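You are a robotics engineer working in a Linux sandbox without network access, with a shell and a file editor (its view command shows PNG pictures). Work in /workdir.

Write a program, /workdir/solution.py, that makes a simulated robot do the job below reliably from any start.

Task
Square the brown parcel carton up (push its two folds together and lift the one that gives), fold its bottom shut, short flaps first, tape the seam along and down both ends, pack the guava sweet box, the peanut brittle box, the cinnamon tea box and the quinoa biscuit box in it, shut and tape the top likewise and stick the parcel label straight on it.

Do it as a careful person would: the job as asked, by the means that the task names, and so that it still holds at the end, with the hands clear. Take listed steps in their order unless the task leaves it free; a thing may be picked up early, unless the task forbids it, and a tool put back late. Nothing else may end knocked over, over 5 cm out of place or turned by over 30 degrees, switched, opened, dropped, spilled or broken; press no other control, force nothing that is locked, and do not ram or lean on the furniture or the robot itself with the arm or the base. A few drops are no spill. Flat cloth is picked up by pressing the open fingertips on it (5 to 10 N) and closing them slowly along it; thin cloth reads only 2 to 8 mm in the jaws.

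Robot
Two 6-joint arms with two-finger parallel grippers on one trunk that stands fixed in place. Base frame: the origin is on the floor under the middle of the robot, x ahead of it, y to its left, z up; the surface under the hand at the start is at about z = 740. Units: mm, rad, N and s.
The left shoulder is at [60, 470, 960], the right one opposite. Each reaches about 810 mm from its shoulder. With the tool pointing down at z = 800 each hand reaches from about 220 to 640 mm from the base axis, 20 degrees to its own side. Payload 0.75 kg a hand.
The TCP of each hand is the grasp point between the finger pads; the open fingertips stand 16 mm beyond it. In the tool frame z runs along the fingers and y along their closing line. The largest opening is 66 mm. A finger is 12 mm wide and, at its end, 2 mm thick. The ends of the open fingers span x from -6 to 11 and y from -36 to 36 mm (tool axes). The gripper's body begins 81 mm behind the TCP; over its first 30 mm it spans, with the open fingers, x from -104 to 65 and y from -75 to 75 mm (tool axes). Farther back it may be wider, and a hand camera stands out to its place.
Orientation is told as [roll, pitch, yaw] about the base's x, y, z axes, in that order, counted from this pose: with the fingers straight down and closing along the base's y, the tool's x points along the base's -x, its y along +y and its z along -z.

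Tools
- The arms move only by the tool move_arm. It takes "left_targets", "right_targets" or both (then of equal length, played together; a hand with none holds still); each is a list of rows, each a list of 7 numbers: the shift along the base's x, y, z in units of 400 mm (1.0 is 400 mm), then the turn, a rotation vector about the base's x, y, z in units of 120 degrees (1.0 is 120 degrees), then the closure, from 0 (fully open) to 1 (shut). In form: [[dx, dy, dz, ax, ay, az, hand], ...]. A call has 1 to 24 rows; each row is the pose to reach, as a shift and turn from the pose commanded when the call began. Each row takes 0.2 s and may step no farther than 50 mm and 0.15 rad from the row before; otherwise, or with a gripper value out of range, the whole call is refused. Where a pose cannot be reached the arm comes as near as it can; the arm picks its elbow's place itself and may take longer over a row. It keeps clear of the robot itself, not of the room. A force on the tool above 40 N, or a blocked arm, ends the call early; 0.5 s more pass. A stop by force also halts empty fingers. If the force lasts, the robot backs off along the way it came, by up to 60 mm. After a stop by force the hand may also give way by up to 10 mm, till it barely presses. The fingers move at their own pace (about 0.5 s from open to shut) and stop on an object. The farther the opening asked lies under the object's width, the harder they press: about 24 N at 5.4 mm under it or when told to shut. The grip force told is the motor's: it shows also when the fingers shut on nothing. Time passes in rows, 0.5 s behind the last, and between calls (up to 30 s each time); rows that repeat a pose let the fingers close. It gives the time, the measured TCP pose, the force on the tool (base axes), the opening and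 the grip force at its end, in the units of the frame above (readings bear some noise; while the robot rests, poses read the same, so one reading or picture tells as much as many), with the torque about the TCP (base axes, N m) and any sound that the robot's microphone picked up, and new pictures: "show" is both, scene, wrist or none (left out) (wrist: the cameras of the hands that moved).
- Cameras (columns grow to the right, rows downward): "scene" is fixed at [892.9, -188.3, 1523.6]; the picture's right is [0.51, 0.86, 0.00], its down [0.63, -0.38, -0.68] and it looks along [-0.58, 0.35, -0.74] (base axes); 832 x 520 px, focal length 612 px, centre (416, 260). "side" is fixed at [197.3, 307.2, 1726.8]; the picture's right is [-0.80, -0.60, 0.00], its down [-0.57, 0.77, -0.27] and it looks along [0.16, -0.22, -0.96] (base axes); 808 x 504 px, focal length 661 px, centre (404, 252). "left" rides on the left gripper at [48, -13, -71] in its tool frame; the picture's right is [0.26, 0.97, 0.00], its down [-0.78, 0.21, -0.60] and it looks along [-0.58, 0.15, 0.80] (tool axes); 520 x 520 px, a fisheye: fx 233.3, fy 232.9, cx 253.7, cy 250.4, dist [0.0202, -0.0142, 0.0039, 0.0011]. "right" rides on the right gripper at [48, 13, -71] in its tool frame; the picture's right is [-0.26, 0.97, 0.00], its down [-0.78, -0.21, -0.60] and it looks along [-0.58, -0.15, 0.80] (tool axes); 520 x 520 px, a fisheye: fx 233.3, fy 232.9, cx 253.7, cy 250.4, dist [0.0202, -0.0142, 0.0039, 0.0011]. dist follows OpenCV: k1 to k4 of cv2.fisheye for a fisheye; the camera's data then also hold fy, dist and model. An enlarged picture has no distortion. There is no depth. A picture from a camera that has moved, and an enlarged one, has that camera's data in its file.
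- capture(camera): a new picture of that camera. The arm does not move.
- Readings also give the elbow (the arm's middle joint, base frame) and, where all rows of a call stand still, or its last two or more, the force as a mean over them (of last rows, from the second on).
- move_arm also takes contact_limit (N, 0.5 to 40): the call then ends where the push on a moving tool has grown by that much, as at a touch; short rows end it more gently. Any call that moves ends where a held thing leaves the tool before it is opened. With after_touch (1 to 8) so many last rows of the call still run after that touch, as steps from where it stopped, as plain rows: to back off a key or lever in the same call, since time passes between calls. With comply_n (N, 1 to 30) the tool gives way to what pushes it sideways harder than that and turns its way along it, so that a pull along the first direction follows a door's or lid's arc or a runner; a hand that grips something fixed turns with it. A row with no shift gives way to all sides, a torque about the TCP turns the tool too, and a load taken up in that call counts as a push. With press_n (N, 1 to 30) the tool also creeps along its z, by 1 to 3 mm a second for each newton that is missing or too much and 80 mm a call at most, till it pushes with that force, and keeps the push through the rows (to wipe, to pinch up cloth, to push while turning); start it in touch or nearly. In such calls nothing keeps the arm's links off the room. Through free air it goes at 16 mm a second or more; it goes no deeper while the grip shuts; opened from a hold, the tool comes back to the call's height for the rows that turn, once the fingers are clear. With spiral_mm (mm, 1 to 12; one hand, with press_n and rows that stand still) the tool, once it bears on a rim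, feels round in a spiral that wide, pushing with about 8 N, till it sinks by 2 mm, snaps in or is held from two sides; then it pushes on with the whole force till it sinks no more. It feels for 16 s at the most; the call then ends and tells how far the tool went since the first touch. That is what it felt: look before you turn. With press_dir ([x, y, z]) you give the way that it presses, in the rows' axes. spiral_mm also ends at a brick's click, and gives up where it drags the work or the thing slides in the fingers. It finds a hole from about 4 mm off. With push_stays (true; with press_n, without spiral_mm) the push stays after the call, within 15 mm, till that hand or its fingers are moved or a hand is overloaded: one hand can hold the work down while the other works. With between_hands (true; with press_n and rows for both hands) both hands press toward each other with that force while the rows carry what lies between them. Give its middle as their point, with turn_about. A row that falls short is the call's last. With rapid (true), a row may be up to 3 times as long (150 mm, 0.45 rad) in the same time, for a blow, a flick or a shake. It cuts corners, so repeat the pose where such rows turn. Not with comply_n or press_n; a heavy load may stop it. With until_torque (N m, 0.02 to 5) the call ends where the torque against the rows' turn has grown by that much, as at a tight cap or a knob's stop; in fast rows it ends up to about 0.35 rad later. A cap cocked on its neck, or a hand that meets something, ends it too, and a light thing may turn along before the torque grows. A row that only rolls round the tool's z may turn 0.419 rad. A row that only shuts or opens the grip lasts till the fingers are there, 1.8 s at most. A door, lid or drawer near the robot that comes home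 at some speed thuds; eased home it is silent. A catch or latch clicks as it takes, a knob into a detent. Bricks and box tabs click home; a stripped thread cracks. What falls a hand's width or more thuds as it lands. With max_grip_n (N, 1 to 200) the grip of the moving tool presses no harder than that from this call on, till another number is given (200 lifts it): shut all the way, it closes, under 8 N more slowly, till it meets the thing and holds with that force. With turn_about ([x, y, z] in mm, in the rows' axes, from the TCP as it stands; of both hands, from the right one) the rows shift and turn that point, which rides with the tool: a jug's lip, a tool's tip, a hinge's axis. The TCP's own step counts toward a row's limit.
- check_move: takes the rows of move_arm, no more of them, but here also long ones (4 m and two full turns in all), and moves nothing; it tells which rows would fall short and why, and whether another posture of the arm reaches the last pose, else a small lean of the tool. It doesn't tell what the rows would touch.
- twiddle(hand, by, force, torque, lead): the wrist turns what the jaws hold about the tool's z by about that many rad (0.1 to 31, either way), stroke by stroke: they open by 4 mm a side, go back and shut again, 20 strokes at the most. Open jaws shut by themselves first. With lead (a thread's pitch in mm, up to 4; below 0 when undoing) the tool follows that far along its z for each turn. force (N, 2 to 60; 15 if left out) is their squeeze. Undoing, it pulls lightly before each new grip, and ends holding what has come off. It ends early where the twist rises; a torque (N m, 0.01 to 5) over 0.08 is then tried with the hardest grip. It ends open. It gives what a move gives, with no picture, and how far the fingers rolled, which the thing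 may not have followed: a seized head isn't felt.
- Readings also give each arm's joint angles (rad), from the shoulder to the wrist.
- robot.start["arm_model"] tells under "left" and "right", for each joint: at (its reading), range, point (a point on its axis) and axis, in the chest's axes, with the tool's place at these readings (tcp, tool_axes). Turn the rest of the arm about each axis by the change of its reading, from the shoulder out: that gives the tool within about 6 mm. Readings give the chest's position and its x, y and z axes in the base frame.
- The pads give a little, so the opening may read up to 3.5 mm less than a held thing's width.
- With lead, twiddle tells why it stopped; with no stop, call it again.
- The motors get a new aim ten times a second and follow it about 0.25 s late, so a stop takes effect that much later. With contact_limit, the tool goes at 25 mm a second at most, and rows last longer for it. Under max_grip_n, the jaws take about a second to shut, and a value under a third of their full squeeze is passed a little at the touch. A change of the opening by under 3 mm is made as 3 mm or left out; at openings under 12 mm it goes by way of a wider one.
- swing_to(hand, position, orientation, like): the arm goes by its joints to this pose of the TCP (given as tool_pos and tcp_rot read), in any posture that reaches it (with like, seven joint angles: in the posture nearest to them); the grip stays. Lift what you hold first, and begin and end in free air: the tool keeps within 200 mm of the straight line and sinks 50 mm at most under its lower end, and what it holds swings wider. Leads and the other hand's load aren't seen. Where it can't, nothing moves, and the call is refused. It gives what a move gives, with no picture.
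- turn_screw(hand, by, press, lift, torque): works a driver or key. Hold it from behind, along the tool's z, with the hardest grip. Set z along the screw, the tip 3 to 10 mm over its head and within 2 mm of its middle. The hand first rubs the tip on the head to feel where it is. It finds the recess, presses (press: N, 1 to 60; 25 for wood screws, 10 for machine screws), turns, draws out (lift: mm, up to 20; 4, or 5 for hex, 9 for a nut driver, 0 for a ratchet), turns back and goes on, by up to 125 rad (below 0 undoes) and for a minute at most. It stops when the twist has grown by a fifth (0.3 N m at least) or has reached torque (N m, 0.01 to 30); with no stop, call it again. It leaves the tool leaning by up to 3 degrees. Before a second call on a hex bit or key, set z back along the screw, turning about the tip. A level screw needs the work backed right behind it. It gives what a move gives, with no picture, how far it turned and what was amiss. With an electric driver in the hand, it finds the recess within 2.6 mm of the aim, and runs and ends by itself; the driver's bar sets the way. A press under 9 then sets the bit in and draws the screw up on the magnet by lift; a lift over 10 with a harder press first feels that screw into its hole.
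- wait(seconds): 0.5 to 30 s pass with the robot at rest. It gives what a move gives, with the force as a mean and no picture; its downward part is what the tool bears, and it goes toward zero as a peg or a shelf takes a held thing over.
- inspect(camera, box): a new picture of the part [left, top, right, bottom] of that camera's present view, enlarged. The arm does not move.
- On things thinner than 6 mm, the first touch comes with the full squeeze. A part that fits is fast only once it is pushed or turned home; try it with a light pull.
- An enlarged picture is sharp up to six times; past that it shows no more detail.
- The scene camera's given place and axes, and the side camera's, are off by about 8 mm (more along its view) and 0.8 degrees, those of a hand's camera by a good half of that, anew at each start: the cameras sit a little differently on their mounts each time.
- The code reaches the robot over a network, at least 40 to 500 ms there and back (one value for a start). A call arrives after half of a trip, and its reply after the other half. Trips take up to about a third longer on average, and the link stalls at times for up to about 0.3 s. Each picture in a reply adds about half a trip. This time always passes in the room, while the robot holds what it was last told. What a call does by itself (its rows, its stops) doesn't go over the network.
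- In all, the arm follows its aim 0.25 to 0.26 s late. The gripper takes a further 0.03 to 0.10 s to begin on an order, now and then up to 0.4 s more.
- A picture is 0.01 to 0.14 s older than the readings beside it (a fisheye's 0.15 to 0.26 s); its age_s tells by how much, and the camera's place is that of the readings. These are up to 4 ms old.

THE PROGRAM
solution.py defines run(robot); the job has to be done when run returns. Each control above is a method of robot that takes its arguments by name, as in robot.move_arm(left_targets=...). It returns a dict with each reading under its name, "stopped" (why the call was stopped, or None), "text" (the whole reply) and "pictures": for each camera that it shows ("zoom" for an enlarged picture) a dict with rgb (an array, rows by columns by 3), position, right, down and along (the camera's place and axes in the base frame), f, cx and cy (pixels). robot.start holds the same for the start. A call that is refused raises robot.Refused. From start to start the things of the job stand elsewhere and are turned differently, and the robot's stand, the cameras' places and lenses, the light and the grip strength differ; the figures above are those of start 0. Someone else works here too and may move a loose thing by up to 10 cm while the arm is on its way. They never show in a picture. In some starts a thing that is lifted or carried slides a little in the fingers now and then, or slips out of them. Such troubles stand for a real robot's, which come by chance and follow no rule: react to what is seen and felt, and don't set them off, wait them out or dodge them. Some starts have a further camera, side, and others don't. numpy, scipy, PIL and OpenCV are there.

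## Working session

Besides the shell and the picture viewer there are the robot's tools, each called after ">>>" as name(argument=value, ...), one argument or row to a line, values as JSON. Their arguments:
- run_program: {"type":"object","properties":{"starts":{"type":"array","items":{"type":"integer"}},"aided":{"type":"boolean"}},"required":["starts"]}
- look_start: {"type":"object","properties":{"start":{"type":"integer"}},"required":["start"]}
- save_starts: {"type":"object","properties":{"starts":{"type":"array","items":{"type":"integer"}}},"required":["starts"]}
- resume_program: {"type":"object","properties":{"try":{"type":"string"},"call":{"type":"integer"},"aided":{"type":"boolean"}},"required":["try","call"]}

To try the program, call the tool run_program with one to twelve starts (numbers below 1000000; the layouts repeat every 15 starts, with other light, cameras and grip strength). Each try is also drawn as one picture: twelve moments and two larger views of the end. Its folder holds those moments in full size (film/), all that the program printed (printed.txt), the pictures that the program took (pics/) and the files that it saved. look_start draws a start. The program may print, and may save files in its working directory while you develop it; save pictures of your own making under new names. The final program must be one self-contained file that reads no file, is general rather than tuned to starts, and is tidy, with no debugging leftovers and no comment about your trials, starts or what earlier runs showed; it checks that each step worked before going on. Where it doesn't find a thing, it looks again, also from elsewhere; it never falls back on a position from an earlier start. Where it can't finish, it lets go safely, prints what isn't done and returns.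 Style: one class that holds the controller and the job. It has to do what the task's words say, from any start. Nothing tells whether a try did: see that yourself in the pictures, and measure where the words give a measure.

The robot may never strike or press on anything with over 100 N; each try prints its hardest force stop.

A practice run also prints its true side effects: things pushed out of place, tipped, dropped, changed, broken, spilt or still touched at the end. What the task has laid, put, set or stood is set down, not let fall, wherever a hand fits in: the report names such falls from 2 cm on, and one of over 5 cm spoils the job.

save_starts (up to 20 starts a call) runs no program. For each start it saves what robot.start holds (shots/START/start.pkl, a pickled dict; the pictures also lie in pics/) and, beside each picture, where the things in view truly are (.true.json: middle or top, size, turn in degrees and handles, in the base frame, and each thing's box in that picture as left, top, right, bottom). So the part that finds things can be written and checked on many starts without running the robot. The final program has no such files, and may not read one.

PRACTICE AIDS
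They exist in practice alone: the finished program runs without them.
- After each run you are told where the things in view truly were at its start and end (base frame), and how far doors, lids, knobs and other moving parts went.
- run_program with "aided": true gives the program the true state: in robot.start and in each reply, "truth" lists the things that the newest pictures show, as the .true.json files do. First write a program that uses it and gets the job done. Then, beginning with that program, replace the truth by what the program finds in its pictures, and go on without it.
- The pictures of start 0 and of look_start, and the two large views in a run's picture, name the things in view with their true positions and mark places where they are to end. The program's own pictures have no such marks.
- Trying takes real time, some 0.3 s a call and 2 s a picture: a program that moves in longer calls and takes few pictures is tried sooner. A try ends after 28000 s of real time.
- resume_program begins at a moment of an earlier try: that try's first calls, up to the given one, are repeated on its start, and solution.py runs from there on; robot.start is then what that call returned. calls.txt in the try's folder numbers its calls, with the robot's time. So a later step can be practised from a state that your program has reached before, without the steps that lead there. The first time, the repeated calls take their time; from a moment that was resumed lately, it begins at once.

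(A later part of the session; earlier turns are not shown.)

```bash
cd /workdir; cat src/15_sight.py src/20_survey.py src/60_run.py
```

```text
    # ------------------------------------------------------------------ finding things

    def unhidden(self, view):
        """The rays of a view's pixels in the base frame, and which pixels the arms leave free."""
        if "free" not in view:
            rows, columns = view["rgb"].shape[:2]
            pixels = np.stack(np.meshgrid(np.arange(columns), np.arange(rows)), -1)
            rays = (camera_rays(view, pixels) @ view["R"].T).astype(np.float32)
            free = (np.linalg.norm(pixels - view["centre"], axis=-1) < 1.1 * view["focal"][0])
            for hand, q, grip in view["arms"]:
                for *centre, radius in self.balls(hand, q + self.zero[hand], grip, loaded=hand != view["hand"]):
                    way = centre - view["p"]
                    distance = np.linalg.norm(way)
                    if distance > radius + 22:
                        free &= rays @ way.astype(np.float32) < np.sqrt(distance ** 2 - (radius + 2) ** 2)
            view["rays"], view["free"] = rays, free
        return view["rays"], view["free"]

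    def balance(self, hand, views):
        """Takes a camera's colour cast from the grey table, the coolest of the common colours on it."""
        spots = np.stack(np.meshgrid(np.arange(350, 600, 10.0), np.arange(-500, 800, 10.0), TABLE), -1).reshape(-1, 3)
        colours = []
        for view in views:
            columns, rows = np.clip(project(view, spots), 0, len(view["rgb"]) - 1).astype(int).T
            colours += [c / c.mean() for c in view["rgb"][rows, columns][self.unhidden(view)[1][rows, columns]]
                        if 60 < c.min() and c.max() < 235]
        colours.sort(key=lambda c: c[0] / c[2])
        self.tint[hand] = np.median(colours[len(colours) // 10:len(colours) * 4 // 10], 0)

    def evidence(self, view, colour):
        """For each pixel, how far it speaks for (up to 1) or against (down to -1) a colour; glare says nothing."""
        rgb, free = cv2.GaussianBlur(view["rgb"].astype(np.float32), (0, 0), 0.7), self.unhidden(view)[1]
        if colour is None:
            white = max(215.0, np.percentile(rgb.min(2)[free], 99.7))
            return np.clip((rgb.min(2) - white + 30) / 10, -1, 1) * free
        cast = 1 + (self.tint[view["hand"]] - 1) * np.clip((255 - rgb) / 90, 0, 1)
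        hue, saturation, value = cv2.split(cv2.cvtColor((rgb / cast).astype(np.float32), cv2.COLOR_RGB2HSV))
        match = np.minimum((colour[1] - np.abs(wrap(hue - colour[0]))) / 4, (saturation - colour[2]) / 0.1)
        return np.clip(match, np.clip((rgb.min(2) - 220) / 20, -1, 0), 1) * np.clip((value - 20) / 25, 0, 1) * free

    def learn(self, view, faces):
        """The same, from the colours that a view has just inside and just outside the outline of some faces."""
        mask, free = self.silhouette(view, faces), self.unhidden(view)[1]
        depth = cv2.distanceTransform(mask, cv2.DIST_L2, 3) - cv2.distanceTransform(1 - mask, cv2.DIST_L2, 3)
        bins = (np.sqrt(view["rgb"] / 256) * 32).astype(int) @ (1024, 32, 1)
        inside, outside = (ndimage.gaussian_filter(np.bincount(bins[zone & free], minlength=32 ** 3)
                                                   .reshape(32, 32, 32) / (np.sum(zone & free) + 50), 0.7).ravel()
                           for zone in ((depth > 2) & (depth < 40), (depth < -2) & (depth > -18)))
        return ((inside - outside) / (inside + outside + 1e-4))[bins].astype(np.float32) * free

    @staticmethod
    def silhouette(view, faces):
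        mask = np.zeros(view["rgb"].shape[:2], np.uint8)
        for face in np.round(16 * np.clip(project(view, faces), -500, 1000)).astype(np.int32):
            cv2.fillPoly(mask, [face], 1, shift=4)
        return mask

    def agreement(self, views, maps, faces):
        """The evidence inside the silhouettes of some faces."""
        masks = (self.silhouette(view, faces) for view in views)
        return sum(cv2.mean(evidence, mask)[0] * cv2.countNonZero(mask) for evidence, mask in zip(maps, masks))

    def share(self, views, maps, faces):
        """The mean evidence inside the silhouettes of some faces; a little counts against them anyway."""
        return (self.agreement(views, maps, faces) - 100) / (self.agreement(views, map(np.abs, maps), faces) + 100)

    def sharpness(self, views, maps, faces):
        """How clearly the outline of some faces shows: 1 at best, 0 or less where it doesn't."""
        contrast, length = 0.0, 150.0
        for view, evidence in zip(views, maps):
            mask, brush = self.silhouette(view, faces), np.ones((9, 9), np.uint8)
            band = 2.0 * mask - cv2.erode(mask, brush) - cv2.dilate(mask, brush)
            contrast, length = contrast + (band * evidence).sum(), length + np.abs(band * evidence).sum()
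        return contrast / length

    @staticmethod
    def climb(merit, start, steps, finest):
        """The nearest maximum of a function, by trying steps that are halved in turn."""
        best, steps = (merit(start), start), np.diag(steps)
        while steps[0, 0] >= finest:
            before = best[0]
            for step in steps:
                best = max([best] + [(merit(x), x) for x in (best[1] + step, best[1] - step)], key=first)
            if best[0] <= before:
                steps = steps / 2
        return best

    def search(self, views, maps, shape, near, radius):
        """The place in a circle at which a shape fits best, as seen from above."""
        cell, reach = 5.0, np.linalg.norm(shape[..., :2], axis=-1).max() + 20
        half, count = int(reach / cell), int((radius + reach) / cell)
        x, y = np.meshgrid(*(c + cell * np.arange(-count, count + 1) for c in near[:2]))
        plane = np.stack([x, y, np.full_like(x, TABLE + shape[..., 2].max())], -1)
        seen = [cv2.remap(evidence, project(view, plane).astype(np.float32), None, cv2.INTER_LINEAR)
                for view, evidence in zip(views, maps)]
        above = sum(seen) / (sum(map(np.abs, seen)) + 0.5)
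        allowed, found = (np.hypot(x - near[0], y - near[1]) <= radius) & (x > 200) & (x < 760), []
        for yaw in range(-90, 90, 9):
            template = np.zeros((2 * half + 1,) * 2, np.uint8)
            for face in np.round(placed((0, 0, yaw), shape)[..., :2] / cell + half).astype(np.int32):
                cv2.fillPoly(template, [face], 1)
            ring = cv2.dilate(template, np.ones((7, 7), np.uint8)) - template
            score = cv2.filter2D(above, -1, template / template.sum() - 0.6 * ring / ring.sum()) - 9 * ~allowed
            found.append((score.max(), x.flat[score.argmax()], y.flat[score.argmax()], yaw))
        return vec(*max(found)[1:])

    def fit(self, views, maps, shapes, start):
        """Where one of some shapes agrees best with the evidence, and which.
        A plain block's top counts threefold, since its sides may be shaded or printed otherwise."""
        def merit(faces):
            return self.agreement(views, maps, faces) + (2 * self.agreement(views, maps, faces[-1:]) if len(faces) == 6 else 0)

        return max(((*self.climb(lambda place: merit(placed(place, shape)), start, vec(4, 4, 2), 0.25), index)
                    for index, shape in enumerate(shapes)), key=first)[1:]

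    def refine(self, views, maps, shapes, place, index=0):
        """Fits anew, also with the colours that a shape has at a place, and tells how clearly its outline shows."""
        learnt = [self.learn(view, placed(place, shapes[index])) for view in views]
        place, index = self.fit(views, [a + b for a, b in zip(learnt, maps)], shapes, place)
        return place, index, self.sharpness(views, learnt, placed(place, shapes[index]))

    def seek(self, name, views, shapes, radius, usual):
        """A thing's place around the noted one, which of some shapes it has (None if it doesn't show) and how clearly."""
        maps, near = [self.evidence(view, COLOURS[name]) for view in views], self.places[name]
        found = [(near, None, 0.45)]
        for start in (near, self.search(views, maps, usual, near, radius)):
            place, index = self.fit(views, maps, shapes, start)
            if self.share(views, maps, placed(place, shapes[index])) > -0.6:
                found.append(self.refine(views, maps, shapes, place, index))
        place, index, sharpness = max(found, key=itemgetter(2))
        return vec(*place[:2], near[2] + wrap(place[2] - near[2], 180)), index, sharpness

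    def find(self, name, views, shapes, radius=130.0):
        """Notes where some views show a thing, and tells which of some shapes it has; None if it doesn't show."""
        place, index, _ = self.seek(name, views, shapes, radius, self.shapes[name])
        if index is not None:
            self.note(name, place, shapes[index])
        return index

    def note(self, name, place, shape):
        self.places[name], self.shapes[name] = vec(*place), shape
        self.things[name] = [bounds(place, part) for part in BULK.get(name, [shape])]

    def watch(self, hand, target, distance=330.0, way=None, leans=(25, 40, 55, 10)):
        """Takes a hand to where its camera sees a point well."""
        way = bearing(target - self.shoulder(hand)) if way is None else way

        def path(form):
            R = slanted(form[1], way + form[0], 180)
            return [reaching(target - form[2] * R[:, 2], R, CAMERA, grip=OPEN)]

        forms = product((0, 20, -20, 45, -45), leans, (distance, distance + 60))
        self.travel(hand, self.choose(hand, path, forms, 25.0, grip=OPEN, fingers=True))

    def locate(self, name, shapes=None, hands=HANDS, again=2):
        """Looks for a thing, from other sides and farther off if need be, and tells which shape it has.
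        If it shows far from where it was looked for, it is looked at again."""
        target, near = self.things[name][0].centre, 180 + 0.9 * np.linalg.norm(self.things[name][0].half)
        noted = self.places[name], self.shapes[name]
        for swing, farther in ((0, 0), (35, 70), (-35, 70), (0, 170)):
            for h in hands:
                self.watch(h, target, near + farther, bearing(target - self.shoulder(h)) + swing)
            index = self.find(name, [self.look(h) for h in hands], shapes or [self.shapes[name]], 130 + 2 * farther)
            if index is not None:
                if not again or np.linalg.norm(self.things[name][0].centre - target) <= 60:
                    return index
                with suppress(Trouble):
                    return self.locate(name, shapes, hands, again - 1)
                self.note(name, *noted)
        raise Trouble(f"the {name} cannot be found")

    def confirm(self, name, hands):
        """A last look from close by, which tells a thing's place. Raises Trouble if it seems to have moved,
        unless it seemed just so before and has been found in the old place since."""
        place, shape, views = self.places[name], self.shapes[name], [self.look(h) for h in hands]
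        lost, seen = self.find(name, views, [shape]) is None, self.places[name]
        before, now = placed(place, shape), placed(seen, shape)
        if not lost and np.abs(now - before).max() <= 4 + 0.07 * np.abs(shape).max():
            self.note(name, place, shape)
            return seen
        maps = [self.evidence(view, COLOURS[name]) for view in views]
        if lost or self.agreement(views, maps, before) < 0.93 * self.agreement(views, maps, now):
            last, self.doubt = self.doubt, np.r_[place[:2], seen[:2]]
            if np.any(np.abs(self.doubt - last) > vec(6, 6, 20, 20)):
                raise Trouble(f"the {name} seems to have moved")
        self.note(name, place, shape)
        return place

    # ------------------------------------------------------------------ survey

    def tour(self):
        """Looks at the table with both hands from many sides and calibrates on those pictures."""
        self.move(*(Step(vec(330, -300 * side_of(h), 1040), DOWN, joints=True) for h in HANDS))
        for h in HANDS:
            self.sync(h)
        views = []
        for pair in zip(*TOUR.values()):
            self.move(*(Step(vec(x, y, z), turn(np.cross(heading(way), Z), lean) @ turn(Z, spin) @ DOWN, joints=True)
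                        for x, y, z, lean, way, spin in pair), dwell=2)
            views += [self.look(h) for h in HANDS]
        if self.calibrate(views) < 300:
            raise Trouble("the cameras' pictures do not fit together")
        for h in HANDS:
            self.aim[h] = self.aim[h] + self.zero[h]
            self.balance(h, [view for view in views if view["hand"] == h])
        return views

    def survey(self):
        """Finds all things of the job."""
        views = self.tour()
        wanted = [("carton", tube_shape(2), 200, "left"), ("gun", GUN_HANDLE, 500, "left"),
                  ("label", label_shape(LABEL_HEIGHT), 0, "right")]
        for name, shape, y, hand in wanted + [(name, goods_shape(name, BOARD), -130, "right") for name in GOODS]:
            self.note(name, (440, y, 0), shape)
            if self.find(name, views, [shape], 330) is None:
                self.locate(name, hands=[hand])
        self.keep_off(max(625.0, 15 + placed(self.places["carton"], self.shapes["carton"])[..., 0].max()))
        places = np.array([self.places[name] for name in GOODS])
        yaw = bearing(sum(heading(2 * place[2]) for place in places)) / 2
        self.note("board", (*places[:, :2].mean(0), yaw), block((-110, -85, 0), (110, 85, BOARD)))
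        self.table_edge = min(placed(place, self.shapes[name])[..., 0].min() for name, place in self.places.items())
        return True

    def free_space(self, name, place, shape):
        """How far a shape at a place stays from all other things."""
        points = placed(place, shape).reshape(-1, 3)
        return min(distance_to(boxes, points).min() for other, boxes in self.things.items()
                   if other not in (name, "table"))

    # ------------------------------------------------------------------ the job

    def grasp(self, hand, name, least, most, origin=None, **options):
        self.move(**{hand: Step(grip=SHUT)}, dwell=6, **options)
        if not least <= self.width(hand) <= most:
            raise Trouble(f"the {hand} hand has missed the {name}")
        self.holding[hand] = Held(name, self.width(hand), least, -self.aimed(hand)[1][2], origin)
        if origin:
            self.forget(hand)

    def release(self, hand, grip):
        self.holding.pop(hand, None)
        self.load[hand] = np.zeros((0, 4))
        self.move(**{hand: Step(grip=grip)}, dwell=3, max_grip_n=200)
        self.forget(hand)

    def lose(self, hand):
        """Notes that a thing has fallen from a hand; it is to be looked for under that hand, which rises clear."""
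        held, self.load[hand], p = self.holding.pop(hand), np.zeros((0, 4)), self.pose(hand)[0]
        self.astray |= held.name == "gun"
        if held.origin:
            self.note(held.name, (*p[:2], self.places[held.name][2]), self.shapes[held.name])
            with suppress(Trouble):
                self.move(**{hand: Step(vec(*p[:2], max(p[2], TABLE + 210)), push=0 * Z)}, pace=20)
        self.forget(hand)

    def put_back(self, hand):
        """Sets what a hand holds down where it was taken."""
        name, width, _, _, origin = self.holding[hand]
        *way, grasp = (step._replace(grip=None) for step in origin)
        self.travel(hand, [*way, grasp])
        self.move(**{hand: way}, pace=15, spin=0.08)
        with suppress(Trouble):
            self.move(**{hand: grasp._replace(p=grasp.p + Z, push=0 * Z)}, pace=6, dwell=2, contact_limit=25)
        self.release(hand, max(OPEN, 1 - (width + 24) / 66))
        self.move(**{hand: way[-1]}, pace=15)
        self.note(name, self.places[name], self.shapes[name])

    def make_way(self, hand):
        self.travel(hand, [Step(vec(300, -400 * side_of(hand), 1100), DOWN, None if hand in self.holding else OPEN)])

    def withdraw(self):
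        """After a mishap: the hands go back the way they came, and put back what they still hold."""
        if self.has("left", "gun"):
            self.put_back("left")
        trail, self.trail = self.trail, []
        self.holding = {h: held for h, held in self.holding.items() if held.origin or held.name == "label"}
        for rows in reversed(trail):
            for h, path in rows.items():
                grips = np.minimum.accumulate([self.grip[h]] + [self.grip[h] if h in self.holding else grip
                                                                for _, grip, _ in path[::-1]])
                rows[h] = [(q, grip, push) for (q, _, push), grip in zip(path[::-1], grips[1:])]
            try:
                self.play_all({h: path + path[-1:] * 2 for h, path in rows.items()}, {})
            finally:
                self.trail = []
        for h, held in list(self.holding.items()):
            if held.origin:
                self.put_back(h)

    def until(self, step, tries):
        """Repeats a step till it tells that its work is done."""
        reason, mishaps = "it does not come out right", 0
        while tries > 0 and mishaps < 7:
            try:
                if self.upset:
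                    self.withdraw()
                self.upset = False
                if step():
                    return
                tries -= 1
            except Trouble as trouble:
                reason, mishaps, self.upset = str(trouble), mishaps + 1, True
                self.mishap()
        raise Trouble(reason)

    def mishap(self):
        pass

    def steps(self):
        """What has to be done, the step that does it and how often that may be taken."""
        def shut(end):
            return [(f"fold the {end}'s short flaps", self.fold_short, 6),
                    *((f"crease the {end}'s {h} flap", lambda h=h: self.crease_short(h), 3) for h in HANDS),
                    (f"fold the {end}'s long flaps", self.fold_long, 6), (f"tape the {end}", self.tape, 10),
                    ("put the tape gun back", self.gun_back, 6)]

        return [("find the things", self.survey, 2), ("square the carton", self.square, 10),
                ("stand it bottom up", lambda: self.stand_up(tube_shape(84), INVERTED, STATION), 5), *shut("bottom"),
                ("lay it on its side", self.tip_over, 4),
                ("stand it upright", lambda: self.stand_up(tube_shape(90, 179.0), UPRIGHT, PACKING), 5),
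                *((f"pack the {name}", lambda name=name: self.pack(name), 8) for name in GOODS), *shut("top"),
                ("take the label", self.take_label, 3), ("lay it on the top", self.lay_label, 1),
                ("stick it on straight", self.press_label, 2)]

    def work(self):
        steps = self.steps()
        for done, (what, step, tries) in enumerate(steps):
            try:
                self.until(step, tries)
            except Trouble as trouble:
                print(f"Could not {what}, since {trouble}.")
                if step != self.gun_back:
                    print("Not done:", "; ".join(what for what, *_ in steps[done:]))
                    break
        self.finish()

    def let_go(self, hand):
        """Lowers what a hand still holds till it rests on something, and opens the hand."""
        if hand in self.holding:
            p = self.aimed(hand)[0]
            with suppress(Trouble):
                self.move(**{hand: Step(vec(*p[:2], TABLE + 30))}, pace=6, contact_limit=8)
            self.release(hand, OPEN)

    def finish(self):
        """Puts down what is still held and takes the hands clear."""
        with suppress(Trouble):
            self.withdraw()
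        for ending, h in product((self.let_go, self.make_way), HANDS):
            with suppress(Trouble):
                ending(h)


def run(robot):
    ParcelPacker(robot).work()
```

```bash
cd /workdir; cat src/30_carton.py
```

```text
    # ------------------------------------------------------------------ squaring and turning the carton

    def touch(self, point, R, push=None, grip=None, spot=TIP, place=None):
        """A waypoint that is told in the carton's frame, with heights from its rim."""
        place = self.places["carton"] if place is None else place
        M = turn(Z, place[2])
        return reaching(placed(place, point + self.rim * Z), M @ R, spot, grip=grip,
                        push=None if push is None else M @ push)

    def square(self):
        """Brings the flat carton to where both hands get at its folds, and opens it. Tells whether it is square."""
        angles = (*range(2, 30, 3), *range(32, 99, 6)) if self.squeezed else (2,)
        angle = angles[self.locate("carton", [tube_shape(a) for a in angles])]
        if angle > 78:
            return True
        place, shape = self.places["carton"], self.shapes["carton"]

        def room(hand, spot, beat=-3.0):
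            gap, forms = 10 + 3 * side_of(hand), product((0, -30, 30), (90, -90))
            poses = [(angle, 0, gap, 55), (angle, 0, gap, -8 * (hand == "right")),
                     *((more, 0) for more in (30, 55, 90, 140) if more > angle)]
            return self.roomiest(hand, lambda form: [self.at_fold(hand, form, spot, *pose) for pose in poses], forms,
                                 12.0, beat, skip=("carton", "table", *HANDS), grip=SHUT, fingers=True)

        def inboard(spot):
            """How far the folds stay from the table's edge, and the carton from the robot."""
            return min(spot[0] - 190 * abs(np.sin(np.radians(spot[2]))) - self.table_edge + 12, (spot[0] - 365) / 3)

        rooms, forms = zip(*(room(h, place) for h in HANDS))
        best = min(*rooms, inboard(place)) + 3, None
        if angle < 16 and best[0] < 10:
            spots = np.array(list(product(range(385, 461, 15), range(170, 320, 10), (-33, -25, -15, -5, 5, 15))), float)
            for spot in spots[np.argsort(np.linalg.norm((spots - place) * vec(1, 1, 4), axis=1))]:
                sweep = (place + (spot - place) * f for f in (0.5, 0.75, 1))
                score = min(12, inboard(spot), *(self.free_space("carton", there, shape) + 5 for there in sweep))
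                for h in HANDS:
                    score = min(score, room(h, spot, best[0])[0]) if score > best[0] else score
                best = max(best, (score, spot), key=first)
        if best[1] is not None:
            self.slide(best[1])
        elif None in forms:
            raise Trouble("the hands have no room at the carton's folds")
        else:
            self.push_folds(angle, forms)
        return False

    def slide(self, goal):
        """Slides the flat carton between two fingertips to a place, or part of the way if they have no room for more."""
        place = self.places["carton"]

        def path(hand, share, x, form):
            inward, steps = side_of(hand) * Y, []
            for f, gap, up, force in ((0, 10, 70, 0), (0, 9, 8, 0), (0, 7, 0, 0), (0, -3, 0, 0), (0, 0, 0, 6), (0.33, 0, 0, 6),
                                      (0.67, 0, 0, 6), (1, 0, 0, 6), (1, 0, 0, 0), (1, 8, 2, 0), (1, 10, 70, 0)):
                now = place + (goal - place) * f * share
                steps.append(self.touch(vec(x, 0, up + 4 + 1.5 * side_of(hand)) - (186 + gap) * inward,
                                        turn(Z, -now[2]) @ slanted(*form), force * inward, SHUT, place=now))
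            return steps

        best = -3.0, None, None
        for share, x in product((1, 0.5), (-15, -55, -95)):
            found = [self.roomiest(h, lambda form: path(h, share, x, form),
                                   product((28, 15, 42, 56), side_of(h) * vec(90, 60, 30, 0), (180, 135, 225, 90, 270, 0)),
                                   skip=("carton", *HANDS), grip=SHUT) for h in HANDS]
            room = min(map(first, found))
            if room > best[0]:
                best = room, share, [path(h, share, x, form) for h, (_, form) in zip(HANDS, found)]
            if room >= 8:
                break
        _, share, paths = best
        if paths is None:
            raise Trouble("the hands have no room to slide the carton")
        for h, steps in zip(HANDS, paths):
            self.travel(h, steps)
        self.confirm("carton", HANDS)
        self.move(*(steps[1] for steps in paths), pace=15)
        self.move(*(steps[2:-1] for steps in paths), pace=7)
        self.move(*(steps[-1] for steps in paths))
        self.note("carton", place + (goal - place) * share, self.shapes["carton"])

    def at_fold(self, hand, form, place, angle, force, gap=0.0, rise=0.0):
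        """The waypoint at which a hand's fingertips press on its fold, with the walls at an angle (degrees).
        They meet it at the very crease, or the flat carton would lock; as it opens, it hangs from the right one.
        Past the square the left fold is lifted. Form is the hand's skew and roll."""
        wall, skew = min(angle, 90), form[0] * np.interp(angle, (30, 80), (1, 0))
        c, s = np.cos(np.radians(wall)), np.sin(np.radians(wall))
        gap += abs(skew) / 20
        lift = np.interp(angle, (20, 45, 95, 120), (0, 6, 6, 1))
        left, right = vec(0, 112 + 75 * c + gap, 0.5), vec(0, -112 - 75 * c - gap + lift / 3, self.crease + 150 * s + lift)
        left = vec(0, -108, 4) + turn(X, angle - wall) @ (left - vec(0, -108, 4))
        way, shift = unit(right - left), vec(0, DRIFT * (c - 1), rise)
        if hand == "left":
            R = slanted(np.interp(angle, (40, 85), (32, 45)), skew - 90, -form[1])
            return self.touch(left + shift, R, force * (way if angle > 90 else -Y), SHUT, place=place)
        return self.touch(right + shift, slanted(28 + 0.42 * wall, skew + 90, form[1]), -force * way, SHUT, place=place)

    def push_folds(self, start, forms):
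        """Pushes the two folds together, lifts the right one, and bends on so far that the walls spring back square."""
        place = self.places["carton"] - 6 * heading(self.places["carton"][2] + 90)

        def way(hand, *poses):
            return [self.at_fold(hand, forms[hand == "right"], place, max(angle, start), *more) for angle, *more in poses]

        def both(*poses, **options):
            self.move(*(way(h, *poses) for h in HANDS), **options)

        def squeeze(*poses, **options):
            both(*poses, **options)
            apart = (self.lag("left") - self.lag("right")) @ unit(self.pose("left")[0] - self.pose("right")[0])
            if abs(apart - 1) > 12:
                self.crease += np.sign(apart)
                raise Trouble("the folds do not give" if apart > 0 else "a fold has slipped off the fingers")

        for h, gap in zip(HANDS, (13, 7)):
            self.travel(h, way(h, (2, 0, gap, 55), (2, 0), (30, 0), (55, 0), (90, 0), (140, 0)))
        self.confirm("carton", HANDS)
        self.squeezed = True
        if start == 2:
            self.feel_table("right", *way("right", (2, 0, 7, 20), (2, 0, 7, -8.3)))
        self.settle("right", *way("right", (2, 0, 0, 20), (2, 0)))
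        self.move(way("left", (2, 0, 13, 8)), pace=15)
        self.move(way("left", (2, 0, 12), (2, 0, -3)), pace=3, dwell=2)
        if start < 30:
            squeeze((2, 4), (2, 8), dwell=4)
            squeeze((5, 8), (6, 12), (6, 14), (11, 14), pace=2, dwell=1)
        squeeze((20, 12), (30, 9), (45, 7), pace=7, dwell=1)
        both((55, 7), (65, 6), (75, 6), (90, 5), pace=7, dwell=1)
        both((100, 6), (110, 6), pace=7, dwell=1)
        both((120, 6), (130, 6), (140, 6), pace=7, dwell=2)
        both((130, 5), (120, 4), (110, 3), (100, 3), (90, 2), pace=7, dwell=1)
        both((90, 0, 25), (90, 0, 35, 50), pace=10)
        self.note("carton", place - DRIFT * heading(place[2] + 90), tube_shape(84))

    def raising(self, place, rim, goal):
        """The waypoints with which the left hand stands the lying carton up."""
        pinch, middle = vec(-71.5, -6 * (rim == INVERTED), 155), placed(place, 79 * Z)

        def path(form):
            R = tool_axes(heading(form[0]), y=form[1] * Z)
            steps = [self.touch(pinch - back * R[:, 2] + up * Z, turn(heading(form[0] + 90), 9) @ R, grip=OPEN, place=place)
                     for back, up in ((66 / R[0, 2], 17), (25, 16), (0, 0))]
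            level = self.touch(pinch, R, place=place)
            for f, up in ((0, 25), (0.2, 22), (0.4, 22), (0.6, 22), (0.8, 22), (1, 18), (1, -1)):
                now, tilt = place + (goal - place) * f, np.radians(90 * f)
                M = turn(Z, now[2]) @ turn(Y, 90 * f) @ turn(Z, -place[2])
                centre = placed(now, (up + (rim - 50.5) * np.sin(tilt) + 79 * np.cos(tilt)) * Z)
                steps.append(Step(centre + M @ (level.p - middle), M @ level.R))
            return steps + [Step(steps[-1].p - 95 * steps[-1].R[:, 2], steps[-1].R)]

        return self.choose("left", path, product((25, 15, 0, -15), (1, -1)), 10.0, skip=("carton", "right"))

    def stand_up(self, lying, rim, goal):
        """Takes the lying carton by its upper near flap and stands it on its far end. Tells whether it stands."""
        standing = standing_shape(rim, 0, 0, 0, 0)
        if self.locate("carton", [lying, standing]) == 1:
            self.rim = rim
            return True
        self.rim = 0.0
        steps = self.raising(self.places["carton"], rim, goal)
        self.make_way("right")
        self.travel("left", steps)
        self.confirm("carton", ["left"])
        self.move(steps[1:3], pace=15, dwell=2)
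        self.grasp("left", "carton", 1.0, 9.0)
        self.move(steps[3], pace=6)
        self.move(steps[4:-2], pace=20, dwell=2)
        self.move(steps[-2], pace=5, dwell=2)
        self.release("left", 0.6)
        self.move(steps[-1])
        self.note("carton", goal, standing)
        return False

    def tip_over(self):
        """Lays the inverted carton on its side, open end near, between both hands. Tells whether it lies."""
        lying = tube_shape(90, 179.0)
        if self.locate("carton", [standing_shape(INVERTED, 90, 90, 90, 90), lying]) == 1:
            return True

        def path(hand, form):
            inward, steps = side_of(hand) * Y, []
            for tilt, up, gap, force in ((0, 30, 30, 0), (0, 0, 8, 0), (0, 0, 0, 9), (0, 15, 0, 9), (15, 15, 0, 9),
                                         (30, 15, 0, 9), (45, 15, 0, 9), (60, 15, 0, 9), (75, 15, 0, 9), (90, 15, 0, 9),
                                         (90, -2, 0, 9), (90, 0, 3, 0), (90, 20, 30, 0)):
                height = up + 126.5 * np.cos(np.radians(tilt)) + 79 * np.sin(np.radians(tilt)) - INVERTED
                side = turn(Y, tilt + form[1]) @ -Z
                R = tool_axes(inward - side * np.tan(np.radians(form[0])), x=side)
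                point = height * Z + turn(Y, tilt) @ vec(-44, 0, 15) - (114 + gap + form[0] / 10) * inward
                steps.append(self.touch(point, R, force * inward, 0.3, FINGERTIP * Z))
            return steps

        paths = []
        for h in HANDS:
            forms = product((0, 12), range(-45, 315, 30))
            paths.append(self.choose(h, lambda form: path(h, form), forms, skip=("carton", *HANDS), grip=0.3))
            self.travel(h, paths[-1])
        for part, pace in ((slice(1, 2), 15), (slice(2, 3), 3), (slice(3, 4), 6), (slice(4, 10), 12), (slice(10, 11), 5),
                           (slice(11, 12), 3), (slice(12, 13), 15)):
            self.move(*(steps[part] for steps in paths), pace=pace, spin=0.08, dwell=1)
        self.note("carton", self.places["carton"], lying)
        return False

    def shift_carton(self, goal, flap, angle):
        """Slides the standing carton to a place by a flap: from above if that stands up, else by its right corner."""
        place, shape, out = self.places["carton"], self.shapes["carton"], vec(*FLAPS[flap], 0)
        hand, (point, normal) = HANDS[angle > 0], on_flap(flap, angle, *((56, -80) if angle else (28, 0)))
        pinch, way = point - 2 * normal, turn(Z, -place[2]) @ vec(*(goal - place)[:2], 0)
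        drag, M = (0.7 + 0.5 * len(self.packed)) * unit(way), turn(Z, goal[2] - place[2])

        def path(form):
            R = turn(np.cross(out, Z), angle) @ tool_axes(leaning(np.cross(out, Z), form[0]), y=form[1] * out)
            return [self.touch(pinch - 85 * R[:, 2], R, grip=0.4), self.touch(pinch, R),
                    self.touch(way + M @ pinch, M @ R, drag), self.touch(way + M @ (pinch - 85 * R[:, 2]), M @ R)]

        forms = product((78, 70, 86) if angle else (0, 20, -20), (1, -1))
        steps = self.choose(hand, path, forms, skip=("carton", *HANDS))
        self.travel(hand, steps)
        self.move(**{hand: steps[1]}, pace=12, dwell=1)
        self.grasp(hand, "carton", 1.0, 9.0)
        self.move(**{hand: [Step(push=steps[2].push), steps[2], Step(push=0 * Z)]}, pace=8, spin=0.05, dwell=1)
        self.release(hand, 0.4)
        self.move(**{hand: steps[3]})
        self.note("carton", goal, shape)

    # ------------------------------------------------------------------ flaps

    def on(self, flap, angle, radius, R, off=1.0, along=0.0, force=0.0, down=0.0, grip=SHUT):
        """The waypoint at which the fingertips push on a flap."""
        point, normal = on_flap(flap, angle, radius, along)
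        return self.touch(point + off * normal, R, -force * normal - down * Z, grip)

    def centred(self, goal, flap, angle=0):
        """Tells whether the standing carton is at a place; slides it there if not."""
        off = self.places["carton"] - goal
        if np.linalg.norm(off[:2]) < (20 if angle else 12) and abs(off[2]) < (6 if angle else 5):
            return True
        self.shift_carton(goal, flap, angle)
        return False

    def fold_short(self):
        """Folds both short flaps in, each against the other's push; spread fingertips keep the carton from skewing.
        Tells whether they are folded."""
        states = ((0, 0), (45, 45), (45, 0), (0, 45))
        state = states[self.locate("carton", [standing_shape(self.rim, *angles, 0, 0) for angles in states])]
        if all(state):
            return True
        if not self.centred(STATION, "near" if state[0] else "left"):
            return False
        arc = [(angle, radius - angle / 30, 1, 2 + angle / 45) for angle, radius, _ in FLAP_ARC]
        arc = [(0, 62, 25, 0), (0, 62, 5, 0), *arc, (50, 50, 2, 0), (30, 80, 30, 0), (0, 110, 25, 0)]
        paths = [[self.on(h, angle, radius, slanted(max(80 - angle, 60), 90 * side_of(h), 0), off, force=force, grip=0.15)
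                  for angle, radius, off, force in arc] for h in HANDS]
        for h, steps in zip(HANDS, paths):
            self.travel(h, steps)
        self.move(*(steps[1:3] for steps in paths), pace=5, dwell=1)
        self.move(*(steps[3:-3] for steps in paths), pace=5, spin=0.06, dwell=2)
        self.move(*(steps[-3:] for steps in paths), pace=15)
        self.note("carton", self.places["carton"], standing_shape(self.rim, 45, 45, 0, 0))
        return False

    def crease_short(self, flap):
        """Bends a short flap on into the carton, so that it stays low: one finger pushes it, the other backs the wall."""
        self.locate("carton")
        self.make_way("right")
        steps = [self.touch(vec(35, (width / 2 - outer) * side_of(flap), up), slanted(18, 0, 180), -force * Z, 1 - width / 66)
                 for outer, width, up, force in ((125, 55, 105, 0), (125, 55, 52, 0), (123, 55, -11, 3), (118, 55, -18, 4),
                                                 (116, 47, -25, 5), (115, 39, -30, 5), (114, 31, -34, 5))]
        self.travel("left", steps)
        self.move(steps[1], pace=20)
        self.move(steps[2], pace=7, dwell=1)
        if self.lag("left")[2] > 6:
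            raise Trouble("a finger has come down on the rim")
        self.move(steps[3:], pace=6, dwell=3)
        bent = self.lag("left")[2] < 10 and self.width("left") < 38
        self.move([steps[3], steps[2], steps[0]], pace=12)
        angles = (SHORT_REST, 45 if flap == "left" else SHORT_REST)
        self.note("carton", self.places["carton"], standing_shape(self.rim, *angles, 0, 0))
        return bent

    def push_flap(self, hand, arc, share, down):
        """One hand follows a flap's arc, while the other presses down and bears a share of the push."""
        for step in arc:
            self.move(**{hand: step, HANDS[hand == "left"]: Step(push=-share * step.push * vec(1, 1, 0) - down * Z)}, pace=6)
            if np.linalg.norm(self.lag(hand)) > 22:
                raise Trouble("a long flap is jammed")

    def bending(self, angle, force=0.0, down=0.0, back=0.0, grip=None):
        """The waypoint at which the right hand has the near flap by its corner."""
        (point, normal), R = on_flap("near", angle, 56, -80), turn(Y, angle) @ slanted(78, 90, 0)
        return self.touch(point - 2 * normal - back * R[:, 2], R, force * X - down * Z, grip)

    def fold_long(self):
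        """Folds the long flaps over the short ones, which the open left fingers hold down at first.
        The near one is led by its corner and pressed toward the table meanwhile, or the carton would tip."""
        states = ((0, 0), (0, 36), (LONG_REST, 36), (LONG_REST, LONG_REST))
        shapes = [standing_shape(self.rim, SHORT_REST, SHORT_REST, *angles) for angles in states]
        far_angle, near_angle = states[self.locate("carton", shapes)]
        if near_angle == LONG_REST:
            return True
        if not far_angle and not self.centred(STATION, "far" if near_angle else "near"):
            return False
        upright, near, far = slanted(4, 0, 180), slanted(63, 60, 0), slanted(38, -114, 225)
        wedge = [self.touch(vec(47, 0, -16) - back * upright[:, 2], upright, -force * Z, grip)
                 for back, force, grip in ((125, 0, OPEN), (40, 0, OPEN), (0, 4, OPEN), (0, 0, 0.3), (125, 0, 0.3))]
        bend = [self.bending(*how) for how in BEND_ARC if how[0] >= near_angle]
        near_arc = [self.on("near", angle, radius, near, 3, -62, force) for angle, radius, force in FLAP_ARC[4:]]
        far_arc = [self.on("far", angle, radius, far, 1, -35, force, 1) for angle, radius, force in FLAP_ARC if angle >= far_angle]
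        if not near_angle:
            self.travel("left", wedge)
        self.travel("right", [self.bending(near_angle, back=70, grip=0.45), *bend])
        if not near_angle:
            self.move(wedge[1])
            self.move(wedge[2], pace=5, dwell=2)
        self.move(right=self.bending(near_angle), pace=12, dwell=1)
        self.grasp("right", "flap", 1.0, 9.0)
        self.push_flap("right", bend, 0.0, 4 * (not near_angle))
        self.note("carton", self.places["carton"], shapes[1 + bool(far_angle)])
        if not near_angle:
            self.move(wedge[3], dwell=2)
            self.move(wedge[4], pace=15)
        self.travel("left", [self.on("far", far_angle, 104, far, 14, -35), *far_arc])
        self.move([self.on("far", far_angle, radius, far, off, -35) for radius, off in ((70, 18), (62, 7))], pace=12)
        self.push_flap("left", far_arc, 1.0, 8)
        self.move(Step(push=-10 * Z), self.bending(38), pace=6, dwell=1)
        self.release("right", 0.6)
        self.move(right=self.bending(38, back=70), pace=15)
        self.travel("right", [self.on("near", 36, 58, near, 48, -62), *near_arc])
        self.move(right=self.on("near", 36, 58, near, 12, -62), pace=12)
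        self.push_flap("right", near_arc, 0.5, 10)
        self.move(Step(push=-6 * Z), Step(push=-6 * Z), dwell=2)
        self.move(*([self.on(flap, 50, 52, R, 2, along), self.on(flap, 45, 70, R, 45, along)]
                    for flap, R, along in (("far", far, -35), ("near", near, -62))), pace=10)
        self.note("carton", self.places["carton"], shapes[-1])
        return False
```

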